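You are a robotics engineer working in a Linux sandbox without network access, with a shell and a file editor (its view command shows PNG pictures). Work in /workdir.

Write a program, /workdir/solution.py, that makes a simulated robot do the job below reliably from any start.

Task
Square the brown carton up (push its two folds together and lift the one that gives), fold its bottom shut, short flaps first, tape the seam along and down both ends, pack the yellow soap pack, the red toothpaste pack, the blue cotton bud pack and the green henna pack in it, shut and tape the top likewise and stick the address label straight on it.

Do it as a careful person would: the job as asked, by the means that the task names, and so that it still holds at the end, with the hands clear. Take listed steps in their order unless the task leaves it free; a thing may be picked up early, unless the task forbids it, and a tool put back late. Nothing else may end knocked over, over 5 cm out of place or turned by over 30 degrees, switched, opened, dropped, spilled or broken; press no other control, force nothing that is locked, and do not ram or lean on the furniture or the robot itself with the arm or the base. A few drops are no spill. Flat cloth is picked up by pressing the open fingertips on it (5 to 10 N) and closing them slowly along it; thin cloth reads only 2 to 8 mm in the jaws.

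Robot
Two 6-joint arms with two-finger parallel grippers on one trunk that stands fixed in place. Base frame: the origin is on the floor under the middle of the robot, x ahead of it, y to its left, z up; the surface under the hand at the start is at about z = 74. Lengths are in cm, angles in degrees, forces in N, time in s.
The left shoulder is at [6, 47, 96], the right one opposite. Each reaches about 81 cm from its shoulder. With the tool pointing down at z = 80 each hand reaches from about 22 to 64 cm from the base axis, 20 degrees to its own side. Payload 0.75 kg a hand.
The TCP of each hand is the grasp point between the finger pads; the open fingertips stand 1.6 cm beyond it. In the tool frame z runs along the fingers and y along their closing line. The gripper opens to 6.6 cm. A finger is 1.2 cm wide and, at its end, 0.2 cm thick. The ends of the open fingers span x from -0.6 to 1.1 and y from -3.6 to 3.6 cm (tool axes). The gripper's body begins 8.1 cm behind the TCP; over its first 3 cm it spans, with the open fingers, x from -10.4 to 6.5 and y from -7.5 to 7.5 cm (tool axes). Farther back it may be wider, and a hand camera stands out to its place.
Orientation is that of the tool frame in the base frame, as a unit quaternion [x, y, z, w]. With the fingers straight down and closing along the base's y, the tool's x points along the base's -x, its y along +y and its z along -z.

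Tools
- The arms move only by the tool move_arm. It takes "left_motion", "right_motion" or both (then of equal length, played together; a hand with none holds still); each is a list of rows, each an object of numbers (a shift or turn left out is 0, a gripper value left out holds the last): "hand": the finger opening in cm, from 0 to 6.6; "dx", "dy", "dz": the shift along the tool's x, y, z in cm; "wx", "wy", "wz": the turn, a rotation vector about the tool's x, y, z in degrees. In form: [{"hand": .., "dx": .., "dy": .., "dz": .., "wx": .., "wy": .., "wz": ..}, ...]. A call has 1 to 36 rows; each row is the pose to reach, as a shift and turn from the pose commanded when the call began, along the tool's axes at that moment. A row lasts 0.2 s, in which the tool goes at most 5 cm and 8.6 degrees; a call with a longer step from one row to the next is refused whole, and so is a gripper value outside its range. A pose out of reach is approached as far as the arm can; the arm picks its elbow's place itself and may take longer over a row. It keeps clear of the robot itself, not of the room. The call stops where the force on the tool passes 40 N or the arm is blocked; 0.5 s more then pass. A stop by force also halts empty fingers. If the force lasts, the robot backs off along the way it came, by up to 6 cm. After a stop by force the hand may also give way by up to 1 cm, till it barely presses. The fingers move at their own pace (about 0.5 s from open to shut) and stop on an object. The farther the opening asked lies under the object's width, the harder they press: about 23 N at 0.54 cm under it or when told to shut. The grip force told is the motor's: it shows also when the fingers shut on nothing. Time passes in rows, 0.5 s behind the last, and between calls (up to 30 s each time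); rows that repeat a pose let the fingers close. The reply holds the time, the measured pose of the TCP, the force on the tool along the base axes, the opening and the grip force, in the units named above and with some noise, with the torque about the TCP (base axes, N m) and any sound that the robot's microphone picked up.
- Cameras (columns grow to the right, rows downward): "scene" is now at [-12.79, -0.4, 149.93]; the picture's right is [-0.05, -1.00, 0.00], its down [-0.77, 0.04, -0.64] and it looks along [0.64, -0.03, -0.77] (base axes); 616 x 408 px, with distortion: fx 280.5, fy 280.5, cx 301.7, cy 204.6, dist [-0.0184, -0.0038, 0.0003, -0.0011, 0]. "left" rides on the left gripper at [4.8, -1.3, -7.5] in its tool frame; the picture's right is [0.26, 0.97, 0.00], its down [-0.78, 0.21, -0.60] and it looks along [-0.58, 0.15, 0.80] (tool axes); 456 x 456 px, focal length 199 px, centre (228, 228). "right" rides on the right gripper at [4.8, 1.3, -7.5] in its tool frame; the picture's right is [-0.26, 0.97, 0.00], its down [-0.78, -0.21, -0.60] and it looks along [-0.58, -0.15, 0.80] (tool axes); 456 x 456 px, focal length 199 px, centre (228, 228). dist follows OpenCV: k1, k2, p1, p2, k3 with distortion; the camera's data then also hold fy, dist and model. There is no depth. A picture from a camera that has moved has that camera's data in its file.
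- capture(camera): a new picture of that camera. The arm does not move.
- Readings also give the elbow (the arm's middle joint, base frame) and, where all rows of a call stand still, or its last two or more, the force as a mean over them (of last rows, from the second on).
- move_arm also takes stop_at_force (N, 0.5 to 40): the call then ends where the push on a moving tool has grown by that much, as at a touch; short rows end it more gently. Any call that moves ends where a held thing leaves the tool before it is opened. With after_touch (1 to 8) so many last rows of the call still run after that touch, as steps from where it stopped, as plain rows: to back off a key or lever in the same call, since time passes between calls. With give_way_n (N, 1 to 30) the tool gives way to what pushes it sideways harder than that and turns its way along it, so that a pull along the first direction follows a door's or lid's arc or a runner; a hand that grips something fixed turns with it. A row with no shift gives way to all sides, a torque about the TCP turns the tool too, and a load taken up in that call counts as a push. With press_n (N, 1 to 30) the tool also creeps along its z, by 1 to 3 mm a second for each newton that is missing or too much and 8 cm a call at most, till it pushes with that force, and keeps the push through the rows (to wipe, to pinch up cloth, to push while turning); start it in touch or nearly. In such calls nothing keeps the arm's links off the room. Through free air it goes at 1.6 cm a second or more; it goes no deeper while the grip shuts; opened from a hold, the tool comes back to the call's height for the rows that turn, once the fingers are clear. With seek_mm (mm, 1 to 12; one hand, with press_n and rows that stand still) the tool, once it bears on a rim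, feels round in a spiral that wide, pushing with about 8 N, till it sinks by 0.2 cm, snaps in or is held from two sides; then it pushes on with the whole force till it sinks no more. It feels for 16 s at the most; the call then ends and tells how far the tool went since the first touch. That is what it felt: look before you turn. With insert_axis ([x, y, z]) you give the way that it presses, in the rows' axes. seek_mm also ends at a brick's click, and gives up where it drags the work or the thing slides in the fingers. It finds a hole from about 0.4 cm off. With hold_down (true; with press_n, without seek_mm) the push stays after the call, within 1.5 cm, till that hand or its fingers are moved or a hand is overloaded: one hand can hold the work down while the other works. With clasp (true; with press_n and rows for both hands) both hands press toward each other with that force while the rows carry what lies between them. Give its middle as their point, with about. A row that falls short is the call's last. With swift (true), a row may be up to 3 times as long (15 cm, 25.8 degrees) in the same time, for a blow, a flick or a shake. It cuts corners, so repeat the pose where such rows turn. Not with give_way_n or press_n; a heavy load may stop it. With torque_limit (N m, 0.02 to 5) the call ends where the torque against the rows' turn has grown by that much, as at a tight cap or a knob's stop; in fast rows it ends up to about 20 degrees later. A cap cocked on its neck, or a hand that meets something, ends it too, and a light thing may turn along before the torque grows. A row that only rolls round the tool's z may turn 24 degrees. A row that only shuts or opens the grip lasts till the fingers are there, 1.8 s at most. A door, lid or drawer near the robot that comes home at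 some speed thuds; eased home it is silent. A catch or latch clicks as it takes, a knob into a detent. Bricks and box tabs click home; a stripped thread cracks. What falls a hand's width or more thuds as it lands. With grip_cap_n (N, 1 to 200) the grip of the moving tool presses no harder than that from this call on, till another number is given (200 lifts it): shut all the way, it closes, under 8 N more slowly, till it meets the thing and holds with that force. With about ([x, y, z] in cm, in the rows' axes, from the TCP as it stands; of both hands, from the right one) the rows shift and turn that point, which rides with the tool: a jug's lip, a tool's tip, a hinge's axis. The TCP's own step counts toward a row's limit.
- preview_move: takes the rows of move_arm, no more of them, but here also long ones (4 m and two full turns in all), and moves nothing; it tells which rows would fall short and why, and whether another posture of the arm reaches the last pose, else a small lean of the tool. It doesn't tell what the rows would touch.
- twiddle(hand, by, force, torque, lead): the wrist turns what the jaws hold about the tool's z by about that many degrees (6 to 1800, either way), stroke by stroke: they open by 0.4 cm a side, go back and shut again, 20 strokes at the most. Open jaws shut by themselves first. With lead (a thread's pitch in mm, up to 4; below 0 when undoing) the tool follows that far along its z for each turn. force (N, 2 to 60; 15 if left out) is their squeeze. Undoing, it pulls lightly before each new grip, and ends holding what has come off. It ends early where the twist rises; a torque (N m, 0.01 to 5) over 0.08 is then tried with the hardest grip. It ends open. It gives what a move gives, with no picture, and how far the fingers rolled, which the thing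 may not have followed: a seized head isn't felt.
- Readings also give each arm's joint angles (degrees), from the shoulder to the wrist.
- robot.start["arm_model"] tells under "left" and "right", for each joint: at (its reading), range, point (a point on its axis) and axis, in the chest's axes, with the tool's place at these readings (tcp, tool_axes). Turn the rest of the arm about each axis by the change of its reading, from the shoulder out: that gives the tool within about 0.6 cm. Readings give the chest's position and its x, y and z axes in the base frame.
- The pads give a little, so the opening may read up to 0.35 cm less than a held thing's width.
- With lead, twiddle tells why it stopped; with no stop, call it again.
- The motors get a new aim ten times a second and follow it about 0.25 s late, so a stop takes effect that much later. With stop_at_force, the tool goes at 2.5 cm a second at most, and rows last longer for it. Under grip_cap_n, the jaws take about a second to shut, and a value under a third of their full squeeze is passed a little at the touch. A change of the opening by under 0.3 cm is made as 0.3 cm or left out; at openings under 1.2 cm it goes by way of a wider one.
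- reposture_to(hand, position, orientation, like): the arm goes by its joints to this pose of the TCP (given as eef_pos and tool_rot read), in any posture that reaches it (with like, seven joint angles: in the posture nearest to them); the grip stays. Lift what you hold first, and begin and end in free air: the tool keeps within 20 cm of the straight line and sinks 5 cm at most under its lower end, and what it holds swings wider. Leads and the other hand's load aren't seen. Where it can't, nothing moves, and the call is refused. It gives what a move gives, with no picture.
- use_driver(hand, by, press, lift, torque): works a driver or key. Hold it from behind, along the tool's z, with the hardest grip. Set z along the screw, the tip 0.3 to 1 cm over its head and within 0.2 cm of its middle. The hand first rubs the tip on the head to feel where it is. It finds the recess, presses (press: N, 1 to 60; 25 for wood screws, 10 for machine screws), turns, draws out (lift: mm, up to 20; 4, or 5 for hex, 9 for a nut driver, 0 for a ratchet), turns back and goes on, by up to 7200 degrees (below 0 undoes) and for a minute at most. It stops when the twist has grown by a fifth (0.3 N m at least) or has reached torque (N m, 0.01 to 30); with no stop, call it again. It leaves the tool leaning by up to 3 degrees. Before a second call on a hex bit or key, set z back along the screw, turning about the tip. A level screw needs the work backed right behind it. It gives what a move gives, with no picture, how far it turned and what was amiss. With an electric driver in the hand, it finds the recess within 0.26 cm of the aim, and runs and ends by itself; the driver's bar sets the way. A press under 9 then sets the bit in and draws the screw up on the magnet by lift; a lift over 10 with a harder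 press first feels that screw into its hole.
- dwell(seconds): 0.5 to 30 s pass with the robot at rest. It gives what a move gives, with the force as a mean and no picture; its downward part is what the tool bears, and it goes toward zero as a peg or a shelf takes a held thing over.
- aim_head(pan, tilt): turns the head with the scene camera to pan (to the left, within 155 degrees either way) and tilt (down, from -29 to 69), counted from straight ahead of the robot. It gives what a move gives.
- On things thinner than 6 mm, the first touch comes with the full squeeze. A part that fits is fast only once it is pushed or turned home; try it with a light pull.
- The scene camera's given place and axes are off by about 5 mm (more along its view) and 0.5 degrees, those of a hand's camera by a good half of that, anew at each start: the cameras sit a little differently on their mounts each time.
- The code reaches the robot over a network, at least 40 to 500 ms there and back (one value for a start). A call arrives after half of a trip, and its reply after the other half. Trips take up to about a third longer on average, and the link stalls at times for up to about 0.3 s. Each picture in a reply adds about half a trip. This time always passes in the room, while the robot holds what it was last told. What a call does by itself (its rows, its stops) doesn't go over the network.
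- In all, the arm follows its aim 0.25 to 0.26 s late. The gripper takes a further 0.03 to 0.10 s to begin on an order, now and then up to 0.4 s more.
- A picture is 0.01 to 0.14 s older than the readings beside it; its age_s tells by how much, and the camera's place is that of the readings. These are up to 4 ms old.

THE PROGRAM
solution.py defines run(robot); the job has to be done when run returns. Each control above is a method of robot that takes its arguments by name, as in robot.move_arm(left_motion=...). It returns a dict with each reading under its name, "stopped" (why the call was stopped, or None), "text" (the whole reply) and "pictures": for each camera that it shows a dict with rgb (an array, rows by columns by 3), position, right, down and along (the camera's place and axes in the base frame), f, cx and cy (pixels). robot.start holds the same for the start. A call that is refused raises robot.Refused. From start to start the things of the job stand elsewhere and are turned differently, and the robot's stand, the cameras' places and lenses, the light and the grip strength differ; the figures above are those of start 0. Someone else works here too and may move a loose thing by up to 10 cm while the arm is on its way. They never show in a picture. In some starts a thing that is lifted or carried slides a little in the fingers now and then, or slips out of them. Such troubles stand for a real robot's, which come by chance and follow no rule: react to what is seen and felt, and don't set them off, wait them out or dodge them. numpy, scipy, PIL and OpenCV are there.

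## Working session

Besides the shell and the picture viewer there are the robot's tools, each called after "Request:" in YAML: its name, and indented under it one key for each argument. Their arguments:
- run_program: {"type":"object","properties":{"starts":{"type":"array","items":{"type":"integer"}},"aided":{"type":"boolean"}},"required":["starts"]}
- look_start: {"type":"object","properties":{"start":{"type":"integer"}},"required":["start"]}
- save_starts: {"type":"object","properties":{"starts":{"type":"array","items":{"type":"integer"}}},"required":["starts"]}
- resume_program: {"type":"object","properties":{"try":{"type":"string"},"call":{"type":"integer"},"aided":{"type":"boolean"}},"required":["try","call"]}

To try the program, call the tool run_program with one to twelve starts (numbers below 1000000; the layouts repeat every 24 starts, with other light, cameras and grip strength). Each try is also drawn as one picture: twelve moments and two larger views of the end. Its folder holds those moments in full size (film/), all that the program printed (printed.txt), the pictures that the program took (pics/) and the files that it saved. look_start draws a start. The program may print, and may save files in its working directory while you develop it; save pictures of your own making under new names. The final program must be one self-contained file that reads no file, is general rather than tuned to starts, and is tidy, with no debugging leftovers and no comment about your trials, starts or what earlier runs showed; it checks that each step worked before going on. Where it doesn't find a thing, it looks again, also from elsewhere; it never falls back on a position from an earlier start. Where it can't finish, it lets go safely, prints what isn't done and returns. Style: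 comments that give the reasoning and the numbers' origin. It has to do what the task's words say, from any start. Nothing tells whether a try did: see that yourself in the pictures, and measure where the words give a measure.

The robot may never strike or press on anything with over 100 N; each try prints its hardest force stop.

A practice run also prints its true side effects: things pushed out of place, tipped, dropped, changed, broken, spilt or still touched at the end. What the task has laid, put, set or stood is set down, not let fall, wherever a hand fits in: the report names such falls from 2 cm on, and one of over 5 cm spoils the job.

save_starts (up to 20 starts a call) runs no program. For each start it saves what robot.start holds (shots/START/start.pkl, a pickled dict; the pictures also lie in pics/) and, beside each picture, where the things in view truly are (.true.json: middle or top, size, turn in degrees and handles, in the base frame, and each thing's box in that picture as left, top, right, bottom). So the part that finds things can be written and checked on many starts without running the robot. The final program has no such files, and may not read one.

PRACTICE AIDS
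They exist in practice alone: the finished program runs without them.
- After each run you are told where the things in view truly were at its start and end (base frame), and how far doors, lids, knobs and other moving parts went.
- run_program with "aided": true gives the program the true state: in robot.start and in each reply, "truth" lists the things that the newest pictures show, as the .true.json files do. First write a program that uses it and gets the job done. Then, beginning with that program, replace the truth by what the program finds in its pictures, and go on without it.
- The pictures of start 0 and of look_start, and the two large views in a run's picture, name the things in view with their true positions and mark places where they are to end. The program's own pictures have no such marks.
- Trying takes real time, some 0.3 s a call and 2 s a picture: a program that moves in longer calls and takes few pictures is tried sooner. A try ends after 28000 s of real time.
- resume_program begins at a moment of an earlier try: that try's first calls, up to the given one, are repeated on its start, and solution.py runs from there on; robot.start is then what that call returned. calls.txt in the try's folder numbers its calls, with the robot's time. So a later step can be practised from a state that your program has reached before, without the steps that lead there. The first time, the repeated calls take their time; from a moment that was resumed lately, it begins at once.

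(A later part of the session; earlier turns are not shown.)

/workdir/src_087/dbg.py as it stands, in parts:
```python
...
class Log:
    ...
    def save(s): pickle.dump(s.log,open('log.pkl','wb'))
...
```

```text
truly, at the start (base frame, cm): brown carton middle [41.3, 0.5, 74.2], turned -74.0 degrees; yellow soap pack middle [35.3, 21.8, 76.4], turned 0.0 degrees; brown carton inside top [37.2, -0.7, 81.8], turned -74.0 degrees; red toothpaste pack middle [37.6, 30.8, 76.4], turned 0.0 degrees; blue cotton bud pack middle [52.8, 30.8, 76.6], turned 0.0 degrees; green henna pack middle [50.3, 21.8, 76.5], turned 0.0 degrees; address label middle [48.2, -48.1, 82.3], turned -88.0 degrees; beige parts board middle [43.8, 25.8, 74.4], turned -90.0 degrees; brown carton left wall middle [40.3, 3.9, 74.8], turned to 2.0 degrees (shut 90.0, open 0.0); brown carton left top flap middle [48.2, 6.1, 74.8], turned to 0.0 degrees (shut 90.0, open 0.0); brown carton left bottom flap middle [32.4, 1.6, 74.8], turned to 0.0 degrees (shut 90.0, open 0.0); brown carton front bottom flap middle [33.0, -1.9, 74.2], turned to 0.0 degrees (shut 90.0, open 0.0); brown carton back bottom flap middle [37.1, -16.3, 75.1], turned to 0.0 degrees (shut 90.0, open 0.0); brown carton front top flap middle [49.6, 2.9, 74.2], turned to 0.0 degrees (shut 90.0, open 0.0); brown carton back wall middle [45.4, -13.9, 75.1], turned to 178.0 degrees (shut 90.0, open 0.0); brown carton back top flap middle [53.7, -11.5, 75.1], turned to 0.0 degrees (shut 90.0, open 0.0)
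truly, at the end (base frame, cm): brown carton middle [42.6, -15.9, 79.0], turned 178.0 degrees; yellow soap pack middle [41.6, -4.9, 76.2], turned -5.0 degrees; brown carton inside top [42.8, -8.2, 74.8], turned 178.0 degrees; red toothpaste pack middle [40.4, -11.4, 76.3], turned -3.0 degrees; blue cotton bud pack middle [40.8, -3.4, 79.6], turned -6.0 degrees; green henna pack middle [40.3, -11.2, 79.6], turned -2.0 degrees; address label middle [42.8, -12.0, 84.0], turned -92.0 degrees; red tape gun middle [45.0, -34.8, 77.7], turned 2.0 degrees; label feeder middle [50.8, -48.0, 78.5], turned -88.0 degrees; black parts board middle [44.4, -41.3, 74.4], turned -88.0 degrees; brown carton front top flap middle [42.7, -12.1, 83.8], turned to 90.3 degrees (shut 90.0, open 0.0); brown carton right top flap middle [35.3, -7.9, 83.4], turned to 90.0 degrees (shut 90.0, open 0.0); brown carton left top flap middle [50.0, -8.5, 82.7], turned to 100.1 degrees (shut 90.0, open 0.0); beige parts board middle [43.8, 25.8, 74.4], turned -90.0 degrees; brown carton front bottom flap middle [42.7, -12.1, 74.2], turned to 90.0 degrees (shut 90.0, open 0.0); yellow t-shirt middle [66.9, 46.2, 77.4], its own corners (two of the hem, then the upper outer ends) [[62.9, 44.0, 74.5], [66.6, 43.8, 74.6], [73.2, 38.3, 74.5], [66.7, 52.3, 77.8]], the middle of its top edge [71.5, 48.5, 74.6], 19% lying open
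truly, parts that move: brown carton left wall turns from 90 (shut) to 0 (open) degrees: 2 at the start, 2 to 135 on the way, 88.4 at the end; brown carton left top flap turns from 90 (shut) to 0 (open) degrees: 0 at the start, 0 to 167.2 on the way, 100.1 at the end; brown carton left bottom flap turns from 90 (shut) to 0 (open) degrees: 0 at the start, 0 to 172 on the way, 89.7 at the end; brown carton front bottom flap turns from 90 (shut) to 0 (open) degrees: 0 at the start, 0 to 90.9 on the way, 90 at the end; brown carton back bottom flap turns from 90 (shut) to 0 (open) degrees: 0 at the start, 0 to 91 on the way, 90 at the end; brown carton front top flap turns from 90 (shut) to 0 (open) degrees: 0 at the start, -97.5 to 91.2 on the way, 90.3 at the end; brown carton back wall turns from 90 (shut) to 0 (open) degrees: 178 at the start, 45 to 178 on the way, 91.6 at the end; brown carton back top flap turns from 90 (shut) to 0 (open) degrees: 0 at the start, -99.7 to 90.6 on the way, 90.1 at the end
The carton is packed, taped and labelled.

start 104: the program ran to its end; ended at 917 s after 428 calls; force stops 0; side effects: none; picture: runs/087_start104/film.png
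truly, at the start (base frame, cm): yellow soap pack middle [35.3, 21.8, 76.4], turned 0.0 degrees; brown carton inside top [41.8, 2.2, 81.8], turned -93.0 degrees; red toothpaste pack middle [37.6, 30.8, 76.4], turned 0.0 degrees; blue cotton bud pack middle [52.8, 30.8, 76.6], turned 0.0 degrees; green henna pack middle [50.3, 21.8, 76.5], turned 0.0 degrees; address label middle [46.4, -48.4, 82.3], turned -90.0 degrees; beige parts board middle [43.8, 25.8, 74.4], turned -90.0 degrees; brown carton back bottom flap middle [36.7, -12.6, 75.1], turned to 0.0 degrees (shut 90.0, open 0.0); brown carton left bottom flap middle [37.9, 5.9, 74.8], turned to 0.0 degrees (shut 90.0, open 0.0); brown carton front bottom flap middle [37.4, 2.4, 74.2], turned to 0.0 degrees (shut 90.0, open 0.0); brown carton back wall middle [45.3, -13.0, 75.1], turned to 178.0 degrees (shut 90.0, open 0.0); brown carton left wall middle [46.1, 5.5, 74.8], turned to 2.0 degrees (shut 90.0, open 0.0); brown carton left top flap middle [54.4, 5.1, 74.8], turned to 0.0 degrees (shut 90.0, open 0.0); brown carton back top flap middle [53.9, -13.4, 75.1], turned to 0.0 degrees (shut 90.0, open 0.0); brown carton front top flap middle [54.6, 1.6, 74.2], turned to 0.0 degrees (shut 90.0, open 0.0); red tape gun middle [42.8, -34.6, 77.7], turned 0.0 degrees
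truly, at the end (base frame, cm): brown carton middle [42.6, -15.6, 79.0], turned 179.0 degrees; yellow soap pack middle [41.4, -4.8, 76.2], turned -8.0 degrees; red toothpaste pack middle [40.4, -11.5, 76.3], turned -2.0 degrees; blue cotton bud pack middle [40.9, -3.3, 79.6], turned -7.0 degrees; green henna pack middle [40.2, -11.1, 79.6], turned -2.0 degrees; address label middle [42.8, -10.8, 84.0], turned -91.0 degrees; red tape gun middle [43.3, -34.2, 77.7], turned -1.0 degrees; label feeder middle [49.0, -48.4, 78.5], turned -90.0 degrees; black parts board middle [42.8, -41.4, 74.4], turned -90.0 degrees; brown carton front top flap middle [42.6, -11.7, 83.8], turned to 90.3 degrees (shut 90.0, open 0.0); brown carton right top flap middle [35.1, -7.7, 83.4], turned to 90.0 degrees (shut 90.0, open 0.0); brown carton left top flap middle [49.9, -8.0, 82.7], turned to 101.1 degrees (shut 90.0, open 0.0); beige parts board middle [43.8, 25.8, 74.4], turned -90.0 degrees; brown carton front bottom flap middle [42.6, -11.7, 74.2], turned to 90.0 degrees (shut 90.0, open 0.0); yellow t-shirt middle [66.9, 46.2, 77.4], its own corners (two of the hem, then the upper outer ends) [[62.9, 44.0, 74.5], [66.6, 43.8, 74.6], [73.2, 38.3, 74.5], [66.7, 52.3, 77.8]], the middle of its top edge [71.5, 48.5, 74.6], 19% lying open; brown carton back top flap middle [42.4, -4.0, 83.8], turned to 90.1 degrees (shut 90.0, open 0.0)
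truly, parts that move: brown carton back bottom flap turns from 90 (shut) to 0 (open) degrees: 0 at the start, 0 to 91.2 on the way, 90 at the end; brown carton left bottom flap turns from 90 (shut) to 0 (open) degrees: 0 at the start, 0 to 172 on the way, 89.7 at the end; brown carton front bottom flap turns from 90 (shut) to 0 (open) degrees: 0 at the start, 0 to 91 on the way, 90 at the end; brown carton back wall turns from 90 (shut) to 0 (open) degrees: 178 at the start, 45 to 178 on the way, 91.3 at the end; brown carton left wall turns from 90 (shut) to 0 (open) degrees: 2 at the start, 2 to 135 on the way, 88.7 at the end; brown carton left top flap turns from 90 (shut) to 0 (open) degrees: 0 at the start, 0 to 169.2 on the way, 101.1 at the end; brown carton back top flap turns from 90 (shut) to 0 (open) degrees: 0 at the start, -102.6 to 90.8 on the way, 90.1 at the end; brown carton front top flap turns from 90 (shut) to 0 (open) degrees: 0 at the start, -100.8 to 91.5 on the way, 90.3 at the end
The carton is packed, taped and labelled.

start 105: the program ran to its end; ended at 1047 s after 421 calls; force stops 0; side effects: none; picture: runs/087_start105/film.png
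truly, at the start (base frame, cm): brown carton middle [44.8, 6.8, 74.2], turned -91.0 degrees; yellow soap pack middle [40.3, 26.8, 76.4], turned 0.0 degrees; brown carton inside top [40.6, 6.9, 81.8], turned -91.0 degrees; red toothpaste pack middle [42.6, 35.8, 76.4], turned 0.0 degrees; blue cotton bud pack middle [57.8, 35.8, 76.6], turned 0.0 degrees; green henna pack middle [55.3, 26.8, 76.5], turned 0.0 degrees; address label middle [52.7, -47.1, 82.3], turned -99.0 degrees; brown carton back bottom flap middle [35.8, -7.9, 75.1], turned to 0.0 degrees (shut 90.0, open 0.0); brown carton back wall middle [44.4, -8.2, 75.1], turned to 178.0 degrees (shut 90.0, open 0.0); brown carton front bottom flap middle [36.1, 7.0, 74.2], turned to 0.0 degrees (shut 90.0, open 0.0); beige parts board middle [48.8, 30.8, 74.4], turned -90.0 degrees; brown carton left bottom flap middle [36.6, 10.5, 74.8], turned to 0.0 degrees (shut 90.0, open 0.0); brown carton left wall middle [44.9, 10.3, 74.8], turned to 2.0 degrees (shut 90.0, open 0.0); brown carton back top flap middle [53.0, -8.4, 75.1], turned to 0.0 degrees (shut 90.0, open 0.0); brown carton front top flap middle [53.4, 6.6, 74.2], turned to 0.0 degrees (shut 90.0, open 0.0); brown carton left top flap middle [53.1, 10.1, 74.8], turned to 0.0 degrees (shut 90.0, open 0.0)
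truly, at the end (base frame, cm): brown carton middle [42.2, -15.6, 79.0], turned 180.0 degrees; yellow soap pack middle [40.5, -4.2, 76.2], turned -7.0 degrees; red toothpaste pack middle [39.6, -10.8, 76.3], turned 0.0 degrees; blue cotton bud pack middle [40.4, -3.5, 79.6], turned -2.0 degrees; green henna pack middle [39.7, -11.2, 79.6], turned -2.0 degrees; address label middle [42.5, -11.1, 84.0], turned -90.0 degrees; red tape gun middle [52.0, -32.9, 77.7], turned -11.0 degrees; label feeder middle [55.3, -47.6, 78.5], turned -99.0 degrees; black parts board middle [50.4, -39.7, 74.4], turned -99.0 degrees; brown carton front top flap middle [42.2, -11.8, 83.8], turned to 90.3 degrees (shut 90.0, open 0.0); beige parts board middle [48.8, 30.8, 74.4], turned -90.0 degrees; brown carton right top flap middle [34.7, -7.8, 83.4], turned to 90.0 degrees (shut 90.0, open 0.0); brown carton left top flap middle [49.5, -8.0, 82.7], turned to 100.7 degrees (shut 90.0, open 0.0); brown carton front bottom flap middle [42.2, -11.8, 74.2], turned to 90.0 degrees (shut 90.0, open 0.0); brown carton back top flap middle [42.0, -4.0, 83.8], turned to 90.1 degrees (shut 90.0, open 0.0); brown carton right wall middle [30.9, -7.9, 79.0], turned to 89.0 degrees (shut 90.0, open 0.0)
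truly, parts that move: brown carton back bottom flap turns from 90 (shut) to 0 (open) degrees: 0 at the start, -0.1 to 91.4 on the way, 90 at the end; brown carton back wall turns from 90 (shut) to 0 (open) degrees: 178 at the start, 45 to 178 on the way, 90.9 at the end; brown carton front bottom flap turns from 90 (shut) to 0 (open) degrees: 0 at the start, 0 to 91.1 on the way, 90 at the end; brown carton left bottom flap turns from 90 (shut) to 0 (open) degrees: 0 at the start, 0 to 172 on the way, 89.7 at the end; brown carton left wall turns from 90 (shut) to 0 (open) degrees: 2 at the start, 2 to 135 on the way, 89 at the end; brown carton back top flap turns from 90 (shut) to 0 (open) degrees: 0 at the start, -103.1 to 90.9 on the way, 90.1 at the end; brown carton front top flap turns from 90 (shut) to 0 (open) degrees: 0 at the start, -99.2 to 91.5 on the way, 90.3 at the end; brown carton left top flap turns from 90 (shut) to 0 (open) degrees: 0 at the start, 0 to 167.9 on the way, 100.7 at the end
The carton is packed, taped and labelled.

start 106: the program ran to its end; ended at 983 s after 424 calls; force stops 0; side effects: none; picture: runs/087_start106/film.png
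truly, at the start (base frame, cm): brown carton middle [43.6, 6.1, 74.2], turned -76.0 degrees; yellow soap pack middle [40.3, 26.8, 76.4], turned 0.0 degrees; brown carton inside top [39.5, 5.0, 81.8], turned -76.0 degrees; red toothpaste pack middle [42.6, 35.8, 76.4], turned 0.0 degrees; blue cotton bud pack middle [57.8, 35.8, 76.6], turned 0.0 degrees; green henna pack middle [55.3, 26.8, 76.5], turned 0.0 degrees; address label middle [53.3, -45.7, 82.3], turned -92.0 degrees; beige parts board middle [48.8, 30.8, 74.4], turned -90.0 degrees; brown carton back bottom flap middle [39.0, -10.6, 75.1], turned to 0.0 degrees (shut 90.0, open 0.0); brown carton front bottom flap middle [35.3, 3.9, 74.2], turned to 0.0 degrees (shut 90.0, open 0.0); brown carton back wall middle [47.4, -8.4, 75.1], turned to 178.0 degrees (shut 90.0, open 0.0); brown carton left bottom flap middle [34.8, 7.4, 74.8], turned to 0.0 degrees (shut 90.0, open 0.0); brown carton left wall middle [42.7, 9.5, 74.8], turned to 2.0 degrees (shut 90.0, open 0.0); brown carton left top flap middle [50.7, 11.5, 74.8], turned to 0.0 degrees (shut 90.0, open 0.0); brown carton back top flap middle [55.7, -6.3, 75.1], turned to 0.0 degrees (shut 90.0, open 0.0); brown carton front top flap middle [52.0, 8.2, 74.2], turned to 0.0 degrees (shut 90.0, open 0.0)
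truly, at the end (base frame, cm): brown carton middle [42.3, -15.9, 79.0], turned -179.0 degrees; yellow soap pack middle [40.5, -4.7, 76.2], turned -5.0 degrees; brown carton inside top [42.1, -8.2, 74.8], turned -179.0 degrees; red toothpaste pack middle [40.2, -11.5, 76.3], turned -1.0 degrees; blue cotton bud pack middle [40.4, -4.1, 79.6], turned -2.0 degrees; green henna pack middle [39.5, -11.5, 79.6], turned 1.0 degrees; address label middle [42.5, -11.6, 84.0], turned -87.0 degrees; red tape gun middle [50.9, -31.6, 77.7], turned -3.0 degrees; label feeder middle [55.9, -45.8, 78.5], turned -92.0 degrees; black parts board middle [50.1, -38.6, 74.4], turned -92.0 degrees; brown carton front top flap middle [42.2, -12.1, 83.8], turned to 90.3 degrees (shut 90.0, open 0.0); beige parts board middle [48.8, 30.8, 74.4], turned -90.0 degrees; brown carton right top flap middle [34.8, -8.4, 83.4], turned to 90.0 degrees (shut 90.0, open 0.0); brown carton left top flap middle [49.6, -8.0, 82.7], turned to 100.2 degrees (shut 90.0, open 0.0); brown carton front bottom flap middle [42.2, -12.1, 74.2], turned to 90.0 degrees (shut 90.0, open 0.0); brown carton right wall middle [31.0, -8.5, 79.0], turned to 90.2 degrees (shut 90.0, open 0.0)
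truly, parts that move: brown carton back bottom flap turns from 90 (shut) to 0 (open) degrees: 0 at the start, 0 to 91.4 on the way, 90 at the end; brown carton front bottom flap turns from 90 (shut) to 0 (open) degrees: 0 at the start, 0 to 91.2 on the way, 90 at the end; brown carton back wall turns from 90 (shut) to 0 (open) degrees: 178 at the start, 45 to 178 on the way, 89.8 at the end; brown carton left bottom flap turns from 90 (shut) to 0 (open) degrees: 0 at the start, 0 to 167.5 on the way, 89.7 at the end; brown carton left wall turns from 90 (shut) to 0 (open) degrees: 2 at the start, 2 to 135 on the way, 90.2 at the end; brown carton left top flap turns from 90 (shut) to 0 (open) degrees: 0 at the start, 0 to 166.8 on the way, 100.2 at the end; brown carton back top flap turns from 90 (shut) to 0 (open) degrees: 0 at the start, -100.7 to 90.4 on the way, 90.1 at the end; brown carton front top flap turns from 90 (shut) to 0 (open) degrees: 0 at the start, -98.2 to 91.2 on the way, 90.3 at the end
The carton is packed, taped and labelled.

start 107: the program ran to its end; ended at 984 s after 446 calls; force stops 0; side effects: none; picture: runs/087_start107/film.png
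truly, at the start (base frame, cm): brown carton middle [37.0, 5.7, 74.2], turned -87.0 degrees; yellow soap pack middle [31.5, 25.5, 76.4], turned -1.0 degrees; brown carton inside top [32.8, 5.5, 81.8], turned -87.0 degrees; red toothpaste pack middle [34.0, 34.4, 76.4], turned -1.0 degrees; blue cotton bud pack middle [49.2, 34.1, 76.6], turned -1.0 degrees; green henna pack middle [46.5, 25.2, 76.5], turned -1.0 degrees; address label middle [44.4, -47.0, 82.3], turned -92.0 degrees; brown carton back bottom flap middle [29.2, -9.7, 75.1], turned to 0.0 degrees (shut 90.0, open 0.0); brown carton back wall middle [37.8, -9.3, 75.1], turned to 178.0 degrees (shut 90.0, open 0.0); brown carton front bottom flap middle [28.4, 5.3, 74.2], turned to 0.0 degrees (shut 90.0, open 0.0); brown carton left bottom flap middle [28.6, 8.8, 74.8], turned to 0.0 degrees (shut 90.0, open 0.0); beige parts board middle [40.1, 29.3, 74.4], turned -91.0 degrees; brown carton left wall middle [36.9, 9.2, 74.8], turned to 2.0 degrees (shut 90.0, open 0.0); brown carton back top flap middle [46.4, -8.8, 75.1], turned to 0.0 degrees (shut 90.0, open 0.0); brown carton front top flap middle [45.7, 6.1, 74.2], turned to 0.0 degrees (shut 90.0, open 0.0); brown carton left top flap middle [45.1, 9.6, 74.8], turned to 0.0 degrees (shut 90.0, open 0.0)
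truly, at the end (base frame, cm): brown carton middle [43.1, -15.8, 79.0], turned 179.0 degrees; yellow soap pack middle [40.1, -5.2, 76.3], turned 0.0 degrees; brown carton inside top [43.3, -8.2, 74.8], turned 179.0 degrees; red toothpaste pack middle [41.0, -11.5, 76.3], turned 0.0 degrees; blue cotton bud pack middle [46.1, -4.4, 78.7], turned 0.0 degrees; green henna pack middle [40.8, -11.5, 79.6], turned -1.0 degrees; address label middle [43.9, -11.4, 84.0], turned -92.0 degrees; label feeder middle [47.1, -47.1, 78.5], turned -92.0 degrees; red tape gun middle [41.5, -32.5, 77.7], turned -2.0 degrees; black parts board middle [41.2, -39.8, 74.4], turned -92.0 degrees; brown carton front top flap middle [43.2, -12.0, 83.8], turned to 90.3 degrees (shut 90.0, open 0.0); beige parts board middle [40.1, 29.3, 74.4], turned -91.0 degrees; yellow t-shirt middle [61.9, 51.2, 77.4], its own corners (two of the hem, then the upper outer ends) [[57.9, 49.0, 74.5], [61.6, 48.8, 74.6], [68.2, 43.3, 74.5], [61.7, 57.3, 77.8]], the middle of its top edge [66.5, 53.5, 74.6], 19% lying open; white wash tub middle [61.8, 50.0, 78.0], turned -90.0 degrees; brown carton right top flap middle [35.8, -7.9, 83.4], turned to 90.0 degrees (shut 90.0, open 0.0); brown carton left top flap middle [50.5, -8.3, 82.9], turned to 97.2 degrees (shut 90.0, open 0.0)
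truly, parts that move: brown carton back bottom flap turns from 90 (shut) to 0 (open) degrees: 0 at the start, 0 to 91.1 on the way, 90 at the end; brown carton back wall turns from 90 (shut) to 0 (open) degrees: 178 at the start, 45 to 178 on the way, 91.2 at the end; brown carton front bottom flap turns from 90 (shut) to 0 (open) degrees: 0 at the start, 0 to 90.8 on the way, 90 at the end; brown carton left bottom flap turns from 90 (shut) to 0 (open) degrees: 0 at the start, 0 to 172 on the way, 89.7 at the end; brown carton left wall turns from 90 (shut) to 0 (open) degrees: 2 at the start, 2 to 135 on the way, 88.8 at the end; brown carton back top flap turns from 90 (shut) to 0 (open) degrees: 0 at the start, -99.3 to 90.8 on the way, 90.2 at the end; brown carton front top flap turns from 90 (shut) to 0 (open) degrees: 0 at the start, -99.6 to 91.4 on the way, 90.3 at the end; brown carton left top flap turns from 90 (shut) to 0 (open) degrees: 0 at the start, 0 to 166.3 on the way, 97.2 at the end
folding the long flaps: a pack is in the far flap's way
The carton is packed, taped and labelled.

start 108: the program ran to its end; ended at 1037 s after 497 calls; force stops 0; side effects: none; picture: runs/087_start108/film.png
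truly, at the start (base frame, cm): brown carton middle [38.3, 0.5, 74.2], turned -63.0 degrees; yellow soap pack middle [35.3, 21.8, 76.4], turned 0.0 degrees; brown carton inside top [34.6, -1.4, 81.8], turned -63.0 degrees; red toothpaste pack middle [37.6, 30.8, 76.4], turned 0.0 degrees; blue cotton bud pack middle [52.8, 30.8, 76.6], turned 0.0 degrees; green henna pack middle [50.3, 21.8, 76.5], turned 0.0 degrees; address label middle [47.4, -50.4, 82.3], turned -86.0 degrees; beige parts board middle [43.8, 25.8, 74.4], turned -90.0 degrees; brown carton left top flap middle [44.2, 7.3, 74.8], turned to 0.0 degrees (shut 90.0, open 0.0); brown carton left wall middle [36.8, 3.6, 74.8], turned to 2.0 degrees (shut 90.0, open 0.0); brown carton front top flap middle [46.1, 4.4, 74.2], turned to 0.0 degrees (shut 90.0, open 0.0); brown carton front bottom flap middle [30.6, -3.4, 74.2], turned to 0.0 degrees (shut 90.0, open 0.0); brown carton left bottom flap middle [29.4, 0.0, 74.8], turned to 0.0 degrees (shut 90.0, open 0.0); brown carton back bottom flap middle [37.3, -16.8, 75.1], turned to 0.0 degrees (shut 90.0, open 0.0); brown carton back wall middle [45.0, -12.9, 75.1], turned to 178.0 degrees (shut 90.0, open 0.0); brown carton back top flap middle [52.8, -9.0, 75.1], turned to 0.0 degrees (shut 90.0, open 0.0)
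truly, at the end (base frame, cm): brown carton middle [43.1, -15.8, 79.0], turned 180.0 degrees; yellow soap pack middle [41.0, -4.7, 76.2], turned -3.0 degrees; brown carton inside top [43.2, -8.1, 74.8], turned 180.0 degrees; red toothpaste pack middle [41.6, -11.7, 76.3], turned -2.0 degrees; blue cotton bud pack middle [40.9, -3.1, 79.6], turned 0.0 degrees; green henna pack middle [40.7, -11.4, 79.6], turned -2.0 degrees; address label middle [42.9, -11.1, 84.0], turned -90.0 degrees; red tape gun middle [43.2, -37.8, 77.7], turned 3.0 degrees; label feeder middle [50.0, -50.3, 78.5], turned -86.0 degrees; black parts board middle [43.4, -43.7, 74.4], turned -86.0 degrees; brown carton front top flap middle [43.1, -12.0, 83.8], turned to 90.3 degrees (shut 90.0, open 0.0); brown carton right top flap middle [35.5, -7.9, 83.4], turned to 90.0 degrees (shut 90.0, open 0.0); beige parts board middle [43.8, 25.8, 74.4], turned -90.0 degrees; brown carton left top flap middle [50.3, -8.3, 82.6], turned to 101.8 degrees (shut 90.0, open 0.0); brown carton front bottom flap middle [43.1, -12.0, 74.2], turned to 90.0 degrees (shut 90.0, open 0.0); yellow t-shirt middle [66.9, 46.2, 77.4], its own corners (two of the hem, then the upper outer ends) [[62.9, 44.0, 74.5], [66.6, 43.8, 74.6], [73.2, 38.3, 74.5], [66.7, 52.3, 77.8]], the middle of its top edge [71.5, 48.5, 74.6], 19% lying open
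truly, parts that move: brown carton left top flap turns from 90 (shut) to 0 (open) degrees: 0 at the start, 0 to 169.6 on the way, 101.8 at the end; brown carton left wall turns from 90 (shut) to 0 (open) degrees: 2 at the start, 2 to 135 on the way, 87.4 at the end; brown carton front top flap turns from 90 (shut) to 0 (open) degrees: 0 at the start, -101 to 90.9 on the way, 90.3 at the end; brown carton front bottom flap turns from 90 (shut) to 0 (open) degrees: 0 at the start, 0 to 90.7 on the way, 90 at the end; brown carton left bottom flap turns from 90 (shut) to 0 (open) degrees: 0 at the start, 0 to 172 on the way, 89.7 at the end; brown carton back bottom flap turns from 90 (shut) to 0 (open) degrees: 0 at the start, 0 to 90.8 on the way, 90 at the end; brown carton back wall turns from 90 (shut) to 0 (open) degrees: 178 at the start, 45 to 178 on the way, 92.6 at the end; brown carton back top flap turns from 90 (shut) to 0 (open) degrees: 0 at the start, -100.8 to 90.4 on the way, 90.1 at the end
taping: stopped in row 3 (right hand): the held thing left the tool; the commanded pose is now the measured one
taping: stopped in row 3 (right hand): the held thing left the tool; the commanded pose is now the measured one
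taping: stopped in row 3 (right hand): the held thing left the tool; the commanded pose is now the measured one
The carton is packed, taped and labelled.

start 109: the program ran to its end; ended at 980 s after 450 calls; force stops 0; side effects: none; picture: runs/087_start109/film.png
truly, at the start (base frame, cm): brown carton middle [41.3, 5.4, 74.2], turned -84.0 degrees; yellow soap pack middle [29.8, 25.4, 76.4], turned 2.0 degrees; brown carton inside top [37.1, 4.9, 81.8], turned -84.0 degrees; red toothpaste pack middle [31.8, 34.5, 76.4], turned 2.0 degrees; blue cotton bud pack middle [47.0, 35.0, 76.6], turned 2.0 degrees; green henna pack middle [44.8, 25.9, 76.5], turned 2.0 degrees; address label middle [48.9, -46.7, 82.3], turned -76.0 degrees; brown carton back bottom flap middle [34.3, -10.5, 75.1], turned to 0.0 degrees (shut 90.0, open 0.0); brown carton front bottom flap middle [32.7, 4.4, 74.2], turned to 0.0 degrees (shut 90.0, open 0.0); beige parts board middle [38.2, 29.7, 74.4], turned -88.0 degrees; brown carton back wall middle [42.9, -9.5, 75.1], turned to 178.0 degrees (shut 90.0, open 0.0); brown carton left bottom flap middle [32.7, 7.9, 74.8], turned to 0.0 degrees (shut 90.0, open 0.0); brown carton left wall middle [40.9, 8.9, 74.8], turned to 2.0 degrees (shut 90.0, open 0.0); brown carton back top flap middle [51.5, -8.6, 75.1], turned to 0.0 degrees (shut 90.0, open 0.0); brown carton front top flap middle [49.8, 6.3, 74.2], turned to 0.0 degrees (shut 90.0, open 0.0); brown carton left top flap middle [49.1, 9.8, 74.8], turned to 0.0 degrees (shut 90.0, open 0.0)
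truly, at the end (base frame, cm): brown carton middle [42.4, -15.4, 79.0], turned 179.0 degrees; yellow soap pack middle [41.2, -3.8, 76.2], turned -3.0 degrees; red toothpaste pack middle [39.9, -11.1, 76.3], turned 0.0 degrees; blue cotton bud pack middle [41.0, -2.8, 79.6], turned -3.0 degrees; green henna pack middle [40.1, -10.9, 79.6], turned -2.0 degrees; address label middle [42.3, -10.7, 84.0], turned -91.0 degrees; red tape gun middle [43.0, -34.8, 77.7], turned 9.0 degrees; label feeder middle [51.4, -46.0, 78.5], turned -76.0 degrees; black parts board middle [43.8, -40.7, 74.4], turned -76.0 degrees; brown carton front top flap middle [42.5, -11.6, 83.8], turned to 90.3 degrees (shut 90.0, open 0.0); beige parts board middle [38.2, 29.7, 74.4], turned -88.0 degrees; yellow t-shirt middle [61.9, 51.2, 77.4], its own corners (two of the hem, then the upper outer ends) [[57.9, 49.0, 74.5], [61.6, 48.8, 74.6], [68.2, 43.3, 74.5], [61.7, 57.3, 77.8]], the middle of its top edge [66.5, 53.5, 74.6], 19% lying open; brown carton left top flap middle [49.7, -8.0, 82.5], turned to 104.1 degrees (shut 90.0, open 0.0); brown carton right top flap middle [34.9, -7.4, 83.4], turned to 90.0 degrees (shut 90.0, open 0.0); white wash tub middle [61.8, 50.0, 78.0], turned -90.0 degrees; brown carton front bottom flap middle [42.5, -11.6, 74.2], turned to 90.0 degrees (shut 90.0, open 0.0)
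truly, parts that move: brown carton back bottom flap turns from 90 (shut) to 0 (open) degrees: 0 at the start, -0.1 to 90.7 on the way, 90 at the end; brown carton front bottom flap turns from 90 (shut) to 0 (open) degrees: 0 at the start, 0 to 90.7 on the way, 90 at the end; brown carton back wall turns from 90 (shut) to 0 (open) degrees: 178 at the start, 45 to 178 on the way, 92.6 at the end; brown carton left bottom flap turns from 90 (shut) to 0 (open) degrees: 0 at the start, 0 to 172 on the way, 89.7 at the end; brown carton left wall turns from 90 (shut) to 0 (open) degrees: 2 at the start, 2 to 135 on the way, 87.4 at the end; brown carton back top flap turns from 90 (shut) to 0 (open) degrees: 0 at the start, -100.6 to 90.4 on the way, 90.2 at the end; brown carton front top flap turns from 90 (shut) to 0 (open) degrees: 0 at the start, -97.4 to 90.9 on the way, 90.3 at the end; brown carton left top flap turns from 90 (shut) to 0 (open) degrees: 0 at the start, 0 to 172 on the way, 104.1 at the end
The carton is packed, taped and labelled.

start 110: the program ran to its end; ended at 922 s after 442 calls; force stops 0; side effects: none; picture: runs/087_start110/film.png
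truly, at the start (base frame, cm): brown carton middle [48.6, 6.9, 74.2], turned -88.0 degrees; yellow soap pack middle [41.5, 26.6, 76.4], turned -2.0 degrees; brown carton inside top [44.4, 6.7, 81.8], turned -88.0 degrees; red toothpaste pack middle [44.0, 35.5, 76.4], turned -2.0 degrees; blue cotton bud pack middle [59.2, 35.0, 76.6], turned -2.0 degrees; green henna pack middle [56.5, 26.1, 76.5], turned -2.0 degrees; address label middle [54.8, -47.4, 82.3], turned -83.0 degrees; brown carton back bottom flap middle [40.6, -8.4, 75.1], turned to 0.0 degrees (shut 90.0, open 0.0); brown carton back wall middle [49.3, -8.1, 75.1], turned to 178.0 degrees (shut 90.0, open 0.0); brown carton front bottom flap middle [40.0, 6.5, 74.2], turned to 0.0 degrees (shut 90.0, open 0.0); beige parts board middle [50.1, 30.3, 74.4], turned -92.0 degrees; brown carton left bottom flap middle [40.3, 10.1, 74.8], turned to 0.0 degrees (shut 90.0, open 0.0); brown carton left wall middle [48.5, 10.4, 74.8], turned to 2.0 degrees (shut 90.0, open 0.0); brown carton back top flap middle [57.9, -7.7, 75.1], turned to 0.0 degrees (shut 90.0, open 0.0); brown carton left top flap middle [56.7, 10.8, 74.8], turned to 0.0 degrees (shut 90.0, open 0.0); red tape gun middle [49.6, -34.1, 77.7], turned 7.0 degrees
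truly, at the end (base frame, cm): brown carton middle [42.3, -15.5, 79.0], turned 179.0 degrees; yellow soap pack middle [41.2, -4.3, 76.2], turned -6.0 degrees; brown carton inside top [42.5, -7.8, 74.8], turned 179.0 degrees; red toothpaste pack middle [40.1, -11.1, 76.3], turned -2.0 degrees; blue cotton bud pack middle [40.6, -4.0, 79.6], turned -6.0 degrees; green henna pack middle [40.1, -11.2, 79.6], turned -2.0 degrees; address label middle [42.7, -10.8, 84.0], turned -90.0 degrees; red tape gun middle [50.2, -34.8, 77.7], turned 7.0 degrees; black parts board middle [50.5, -40.8, 74.4], turned -83.0 degrees; label feeder middle [57.4, -47.0, 78.5], turned -83.0 degrees; brown carton front top flap middle [42.4, -11.7, 83.8], turned to 90.3 degrees (shut 90.0, open 0.0); beige parts board middle [50.1, 30.3, 74.4], turned -92.0 degrees; brown carton right top flap middle [35.0, -7.7, 83.4], turned to 90.0 degrees (shut 90.0, open 0.0); brown carton left top flap middle [49.9, -8.0, 82.5], turned to 104.5 degrees (shut 90.0, open 0.0); brown carton front bottom flap middle [42.4, -11.7, 74.2], turned to 90.0 degrees (shut 90.0, open 0.0); brown carton back top flap middle [42.4, -4.0, 83.8], turned to 90.1 degrees (shut 90.0, open 0.0)
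truly, parts that move: brown carton back bottom flap turns from 90 (shut) to 0 (open) degrees: 0 at the start, 0 to 91.3 on the way, 90 at the end; brown carton back wall turns from 90 (shut) to 0 (open) degrees: 178 at the start, 45 to 178 on the way, 90.6 at the end; brown carton front bottom flap turns from 90 (shut) to 0 (open) degrees: 0 at the start, 0 to 91.1 on the way, 90 at the end; brown carton left bottom flap turns from 90 (shut) to 0 (open) degrees: 0 at the start, 0 to 168.9 on the way, 89.7 at the end; brown carton left wall turns from 90 (shut) to 0 (open) degrees: 2 at the start, 2 to 135 on the way, 89.4 at the end; brown carton back top flap turns from 90 (shut) to 0 (open) degrees: 0 at the start, -102 to 91 on the way, 90.1 at the end; brown carton left top flap turns from 90 (shut) to 0 (open) degrees: 0 at the start, 0 to 172 on the way, 104.5 at the end; brown carton front top flap turns from 90 (shut) to 0 (open) degrees: 0 at the start, -99.2 to 91.4 on the way, 90.3 at the end
The carton is packed, taped and labelled.

start 111: the program ran to its end; ended at 993 s after 424 calls; force stops 0; side effects: none; picture: runs/087_start111/film.png
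truly, at the start (base frame, cm): brown carton middle [41.4, 1.0, 74.2], turned -99.0 degrees; yellow soap pack middle [35.3, 21.8, 76.4], turned 0.0 degrees; brown carton inside top [37.3, 1.6, 81.8], turned -99.0 degrees; red toothpaste pack middle [37.6, 30.8, 76.4], turned 0.0 degrees; blue cotton bud pack middle [52.8, 30.8, 76.6], turned 0.0 degrees; green henna pack middle [50.3, 21.8, 76.5], turned 0.0 degrees; address label middle [47.2, -48.6, 82.3], turned -95.0 degrees; brown carton back bottom flap middle [30.6, -12.5, 75.1], turned to 0.0 degrees (shut 90.0, open 0.0); brown carton back wall middle [39.2, -13.8, 75.1], turned to 178.0 degrees (shut 90.0, open 0.0); beige parts board middle [43.8, 25.8, 74.4], turned -90.0 degrees; brown carton front bottom flap middle [32.9, 2.3, 74.2], turned to 0.0 degrees (shut 90.0, open 0.0); brown carton left bottom flap middle [33.8, 5.7, 74.8], turned to 0.0 degrees (shut 90.0, open 0.0); brown carton left wall middle [41.9, 4.5, 74.8], turned to 2.0 degrees (shut 90.0, open 0.0); brown carton back top flap middle [47.7, -15.1, 75.1], turned to 0.0 degrees (shut 90.0, open 0.0); brown carton front top flap middle [50.0, -0.3, 74.2], turned to 0.0 degrees (shut 90.0, open 0.0); brown carton left top flap middle [50.1, 3.3, 74.8], turned to 0.0 degrees (shut 90.0, open 0.0)
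truly, at the end (base frame, cm): brown carton middle [42.0, -15.5, 79.0], turned 178.0 degrees; yellow soap pack middle [40.9, -4.2, 76.2], turned -8.0 degrees; red toothpaste pack middle [40.1, -11.4, 76.3], turned -4.0 degrees; blue cotton bud pack middle [40.5, -3.0, 79.6], turned -5.0 degrees; green henna pack middle [39.4, -11.1, 79.6], turned -4.0 degrees; address label middle [42.0, -11.2, 84.0], turned -92.0 degrees; red tape gun middle [45.9, -34.4, 77.7], turned -5.0 degrees; label feeder middle [49.8, -48.8, 78.5], turned -95.0 degrees; black parts board middle [44.3, -41.3, 74.4], turned -95.0 degrees; brown carton front top flap middle [42.1, -11.7, 83.8], turned to 90.3 degrees (shut 90.0, open 0.0); brown carton left top flap middle [49.4, -8.2, 82.7], turned to 100.1 degrees (shut 90.0, open 0.0); brown carton right top flap middle [34.6, -7.5, 83.4], turned to 90.0 degrees (shut 90.0, open 0.0); beige parts board middle [43.8, 25.8, 74.4], turned -90.0 degrees; brown carton front bottom flap middle [42.1, -11.7, 74.2], turned to 90.0 degrees (shut 90.0, open 0.0); yellow t-shirt middle [66.9, 46.2, 77.4], its own corners (two of the hem, then the upper outer ends) [[62.9, 44.0, 74.5], [66.6, 43.8, 74.6], [73.2, 38.3, 74.5], [66.7, 52.3, 77.8]], the middle of its top edge [71.5, 48.5, 74.6], 19% lying open; brown carton back top flap middle [41.8, -4.0, 83.8], turned to 90.1 degrees (shut 90.0, open 0.0)
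truly, parts that move: brown carton back bottom flap turns from 90 (shut) to 0 (open) degrees: 0 at the start, 0 to 90.8 on the way, 90 at the end; brown carton back wall turns from 90 (shut) to 0 (open) degrees: 178 at the start, 45 to 178 on the way, 92.2 at the end; brown carton front bottom flap turns from 90 (shut) to 0 (open) degrees: 0 at the start, 0 to 90.8 on the way, 90 at the end; brown carton left bottom flap turns from 90 (shut) to 0 (open) degrees: 0 at the start, 0 to 170.3 on the way, 89.7 at the end; brown carton left wall turns from 90 (shut) to 0 (open) degrees: 2 at the start, 2 to 135 on the way, 87.8 at the end; brown carton back top flap turns from 90 (shut) to 0 (open) degrees: 0 at the start, -103.3 to 90.5 on the way, 90.1 at the end; brown carton front top flap turns from 90 (shut) to 0 (open) degrees: 0 at the start, -98.8 to 90.8 on the way, 90.3 at the end; brown carton left top flap turns from 90 (shut) to 0 (open) degrees: 0 at the start, 0 to 167.3 on the way, 100.1 at the end
The carton is packed, taped and labelled.
```

```bash
cd /workdir; ls runs/087_start100/film; python3 - <<'P'
from PIL import Image, ImageDraw
import glob
ims=[]
for s in range(100,112):
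    f=sorted(glob.glob(f'/workdir/runs/087_start{s}/pics/*_scene.png'))[-1]
    im=Image.open(f).convert('RGB'); w,h=im.size
    im=im.crop((w//2-50,h//2-20,w//2+100,h//2+130)).resize((480,480),Image.LANCZOS)
    ImageDraw.Draw(im).text((5,5),str(s),fill=(255,255,0)); ims.append(im)
W=Image.new('RGB',(480*4,480*3))
for i,im in enumerate(ims): W.paste(im,(480*(i%4),480*(i//4)))
W.save('/workdir/v/t.png')
P
```

```text
00_0s.png
01_80s.png
02_167s.png
03_297s.png
04_418s.png
05_496s.png
06_554s.png
07_611s.png
08_695s.png
09_745s.png
10_844s.png
11_898s.png
```

View /workdir/v/t.png

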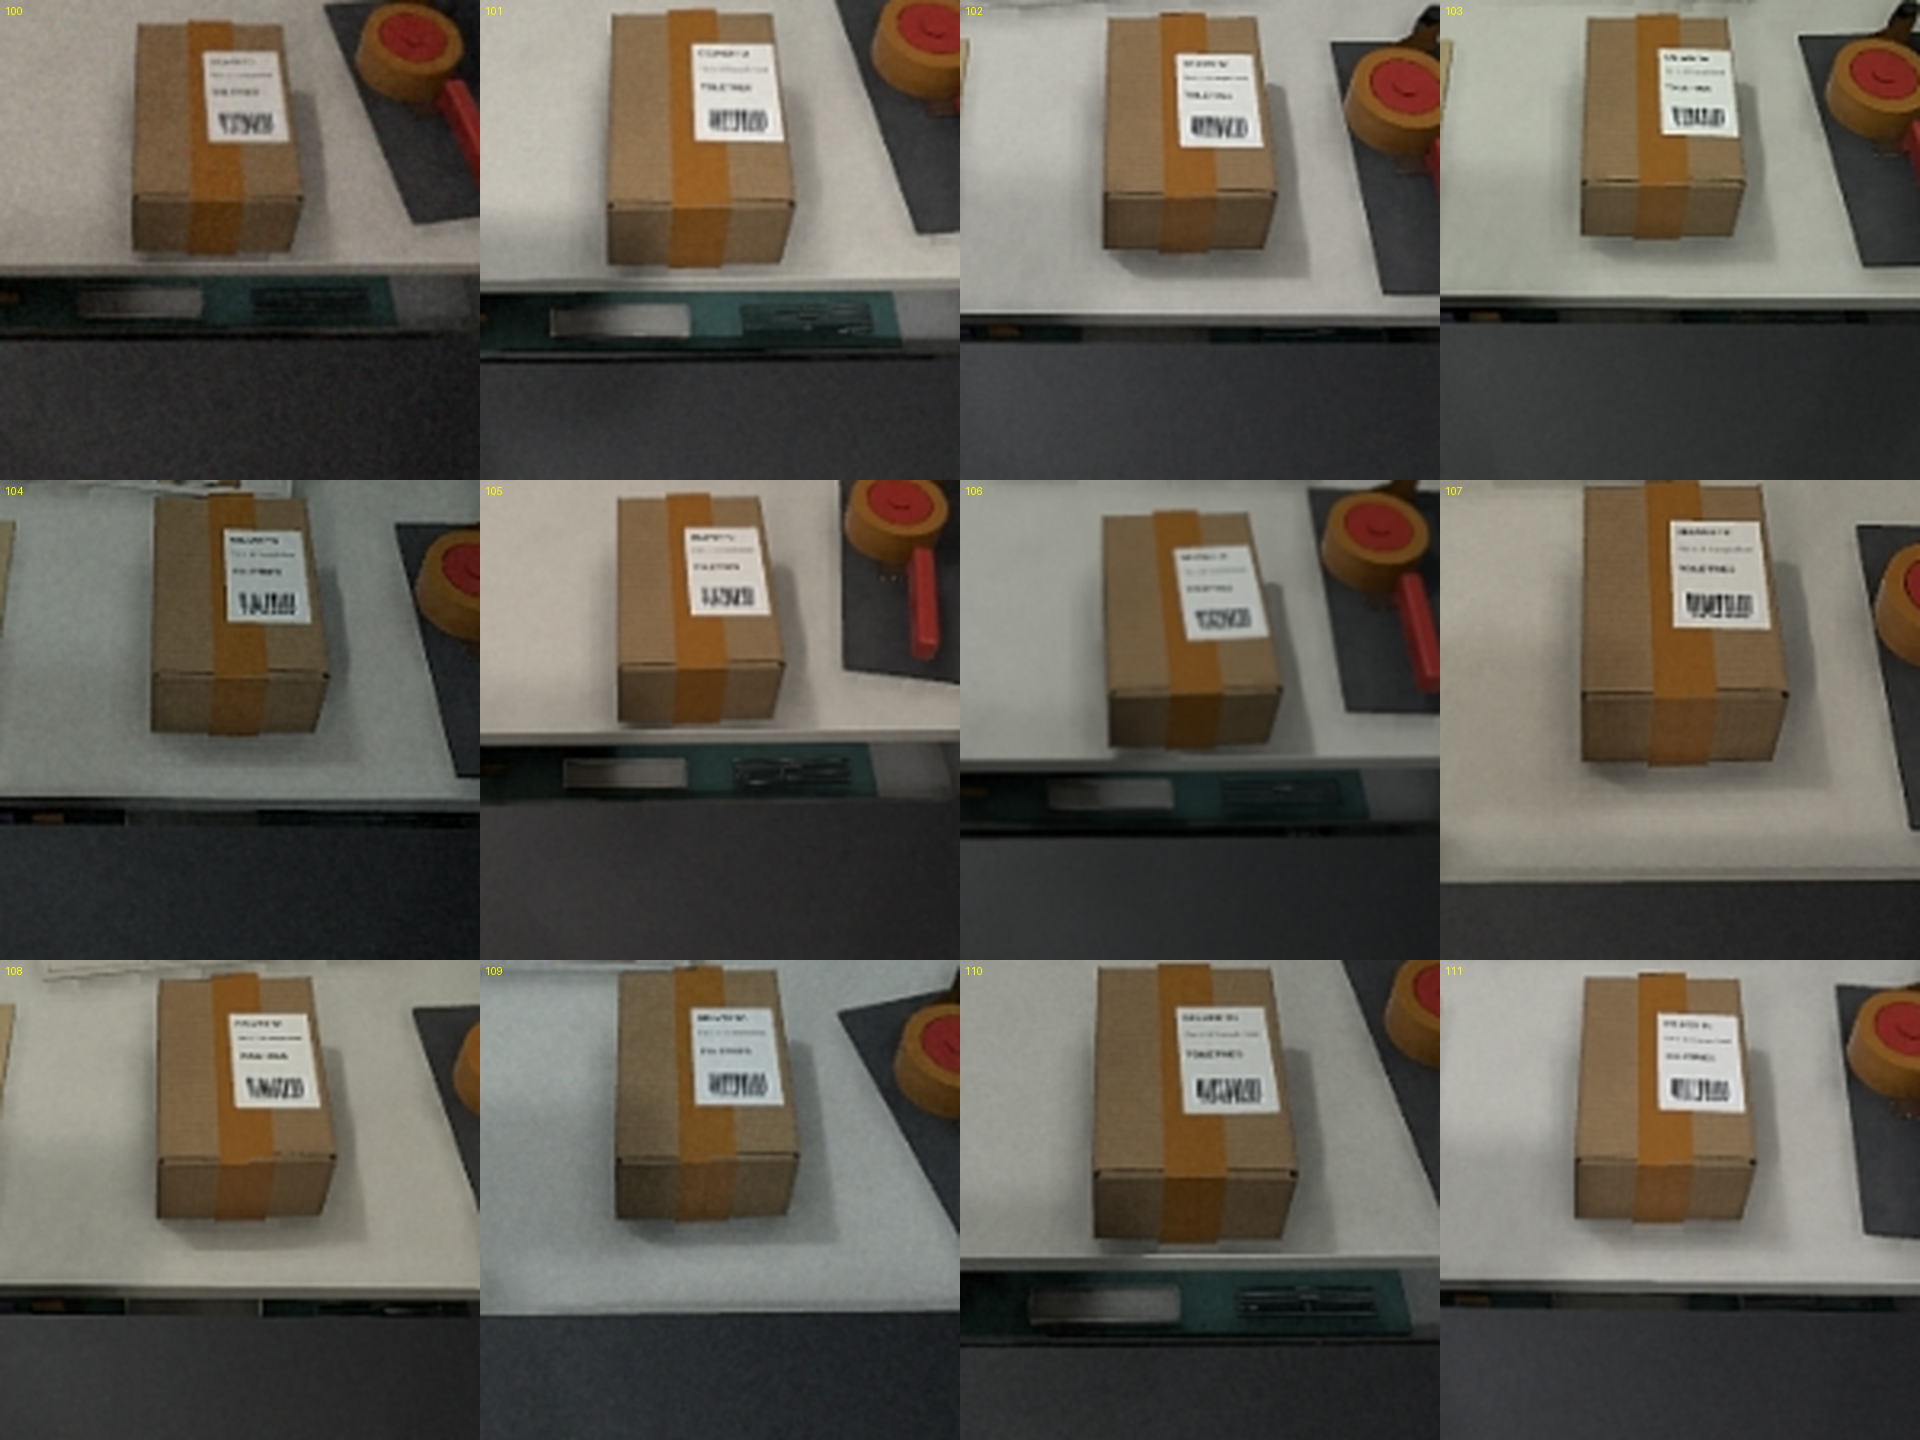

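View /workdir/runs/087_start108/film.png

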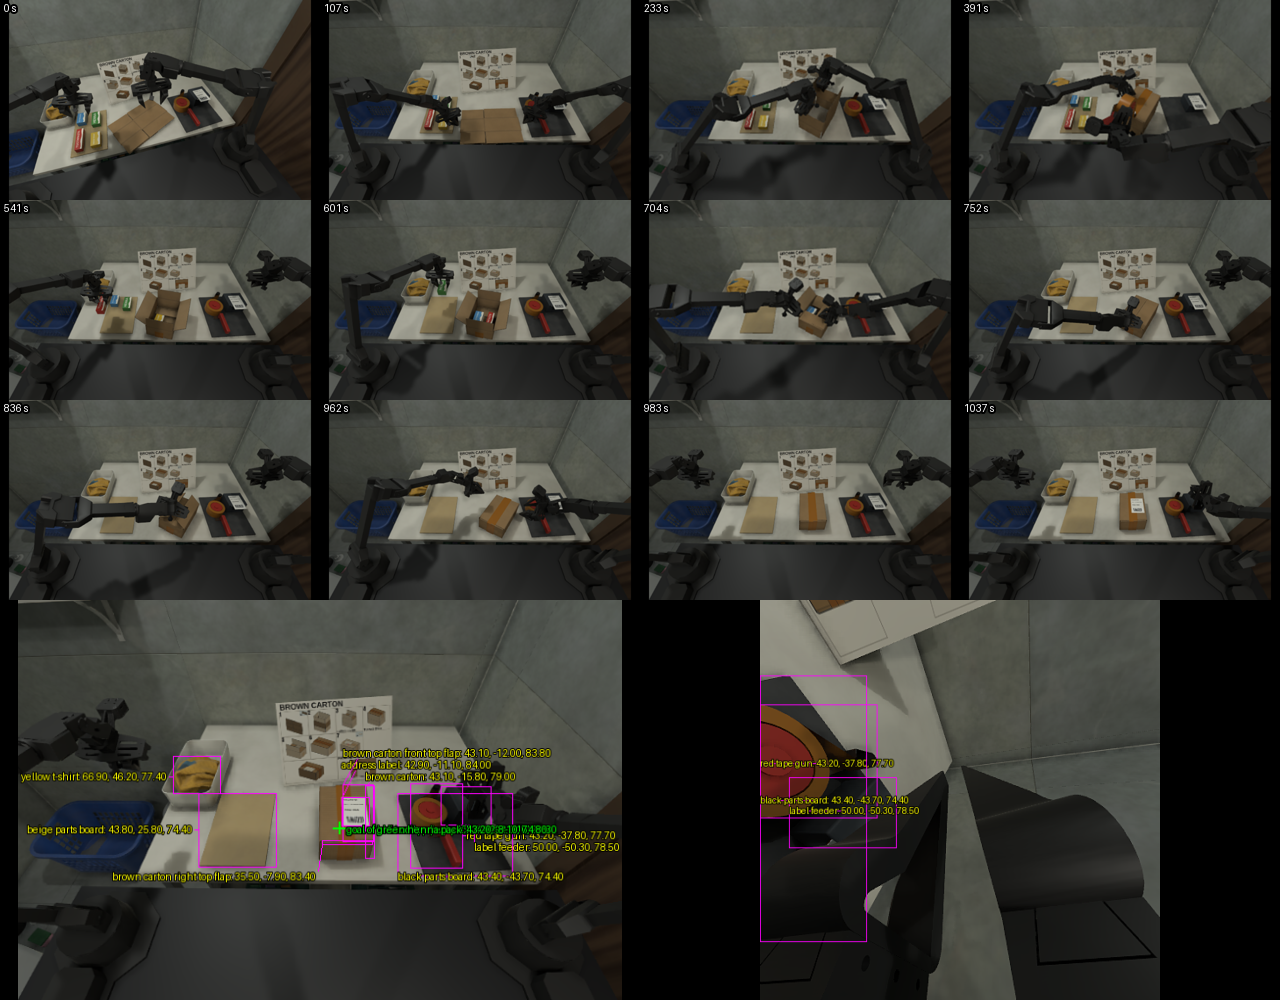

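```bash
cd /workdir && ls runs/087_start108/pics | grep png | tr '\n' ' '; python3 -c "
from PIL import Image; print(Image.open('runs/087_start108/film.png').size)"
```

```text
000_left.png 000_right.png 000_scene.png 003_scene.png 004_scene.png 008_left.png 011_left.png 016_left.png 019_left.png 023_left.png 029_right.png 032_right.png 036_right.png 039_right.png 043_right.png 046_scene.png 047_scene.png 048_scene.png 049_scene.png 050_scene.png 051_scene.png 052_scene.png 055_scene.png 062_scene.png 064_scene.png 090_scene.png 092_scene.png 112_scene.png 116_scene.png 128_scene.png 130_scene.png 140_scene.png 142_scene.png 150_scene.png 152_scene.png 154_scene.png 155_scene.png 158_right.png 160_right.png 174_scene.png 176_scene.png 178_scene.png 179_scene.png 182_right.png 184_right.png 193_right.png 196_right.png 206_right.png 210_right.png 212_right.png 223_right.png 231_scene.png 236_scene.png 246_scene.png 251_scene.png 258_scene.png 259_scene.png 261_left.png 263_left.png 270_scene.png 272_scene.png 279_left.png 282_scene.png 284_left.png 286_left.png 292_scene.png 294_scene.png 301_left.png 304_scene.png 306_left.png 308_left.png 315_scene.png 317_scene.png 323_left.png 326_scene.png 328_left.png 330_left.png 335_scene.png 337_scene.png 344_left.png 347_scene.png 352_scene.png 362_scene.png 364_scene.png 391_scene.png 393_scene.png 395_scene.png 396_scene.png 399_right.png 401_right.png 411_scene.png 413_scene.png 415_scene.png 416_scene.png 419_right.png 421_right.png 433_scene.png 435_scene.png 437_scene.png 438_scene.png 441_right.png 443_right.png 451_right.png 454_right.png 466_right.png 469_right.png 471_right.png 485_right.png 492_scene.png 496_scene.png 506_scene.png 507_scene.png 510_right.png 517_scene.png 530_scene.png (1280, 1000)
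```

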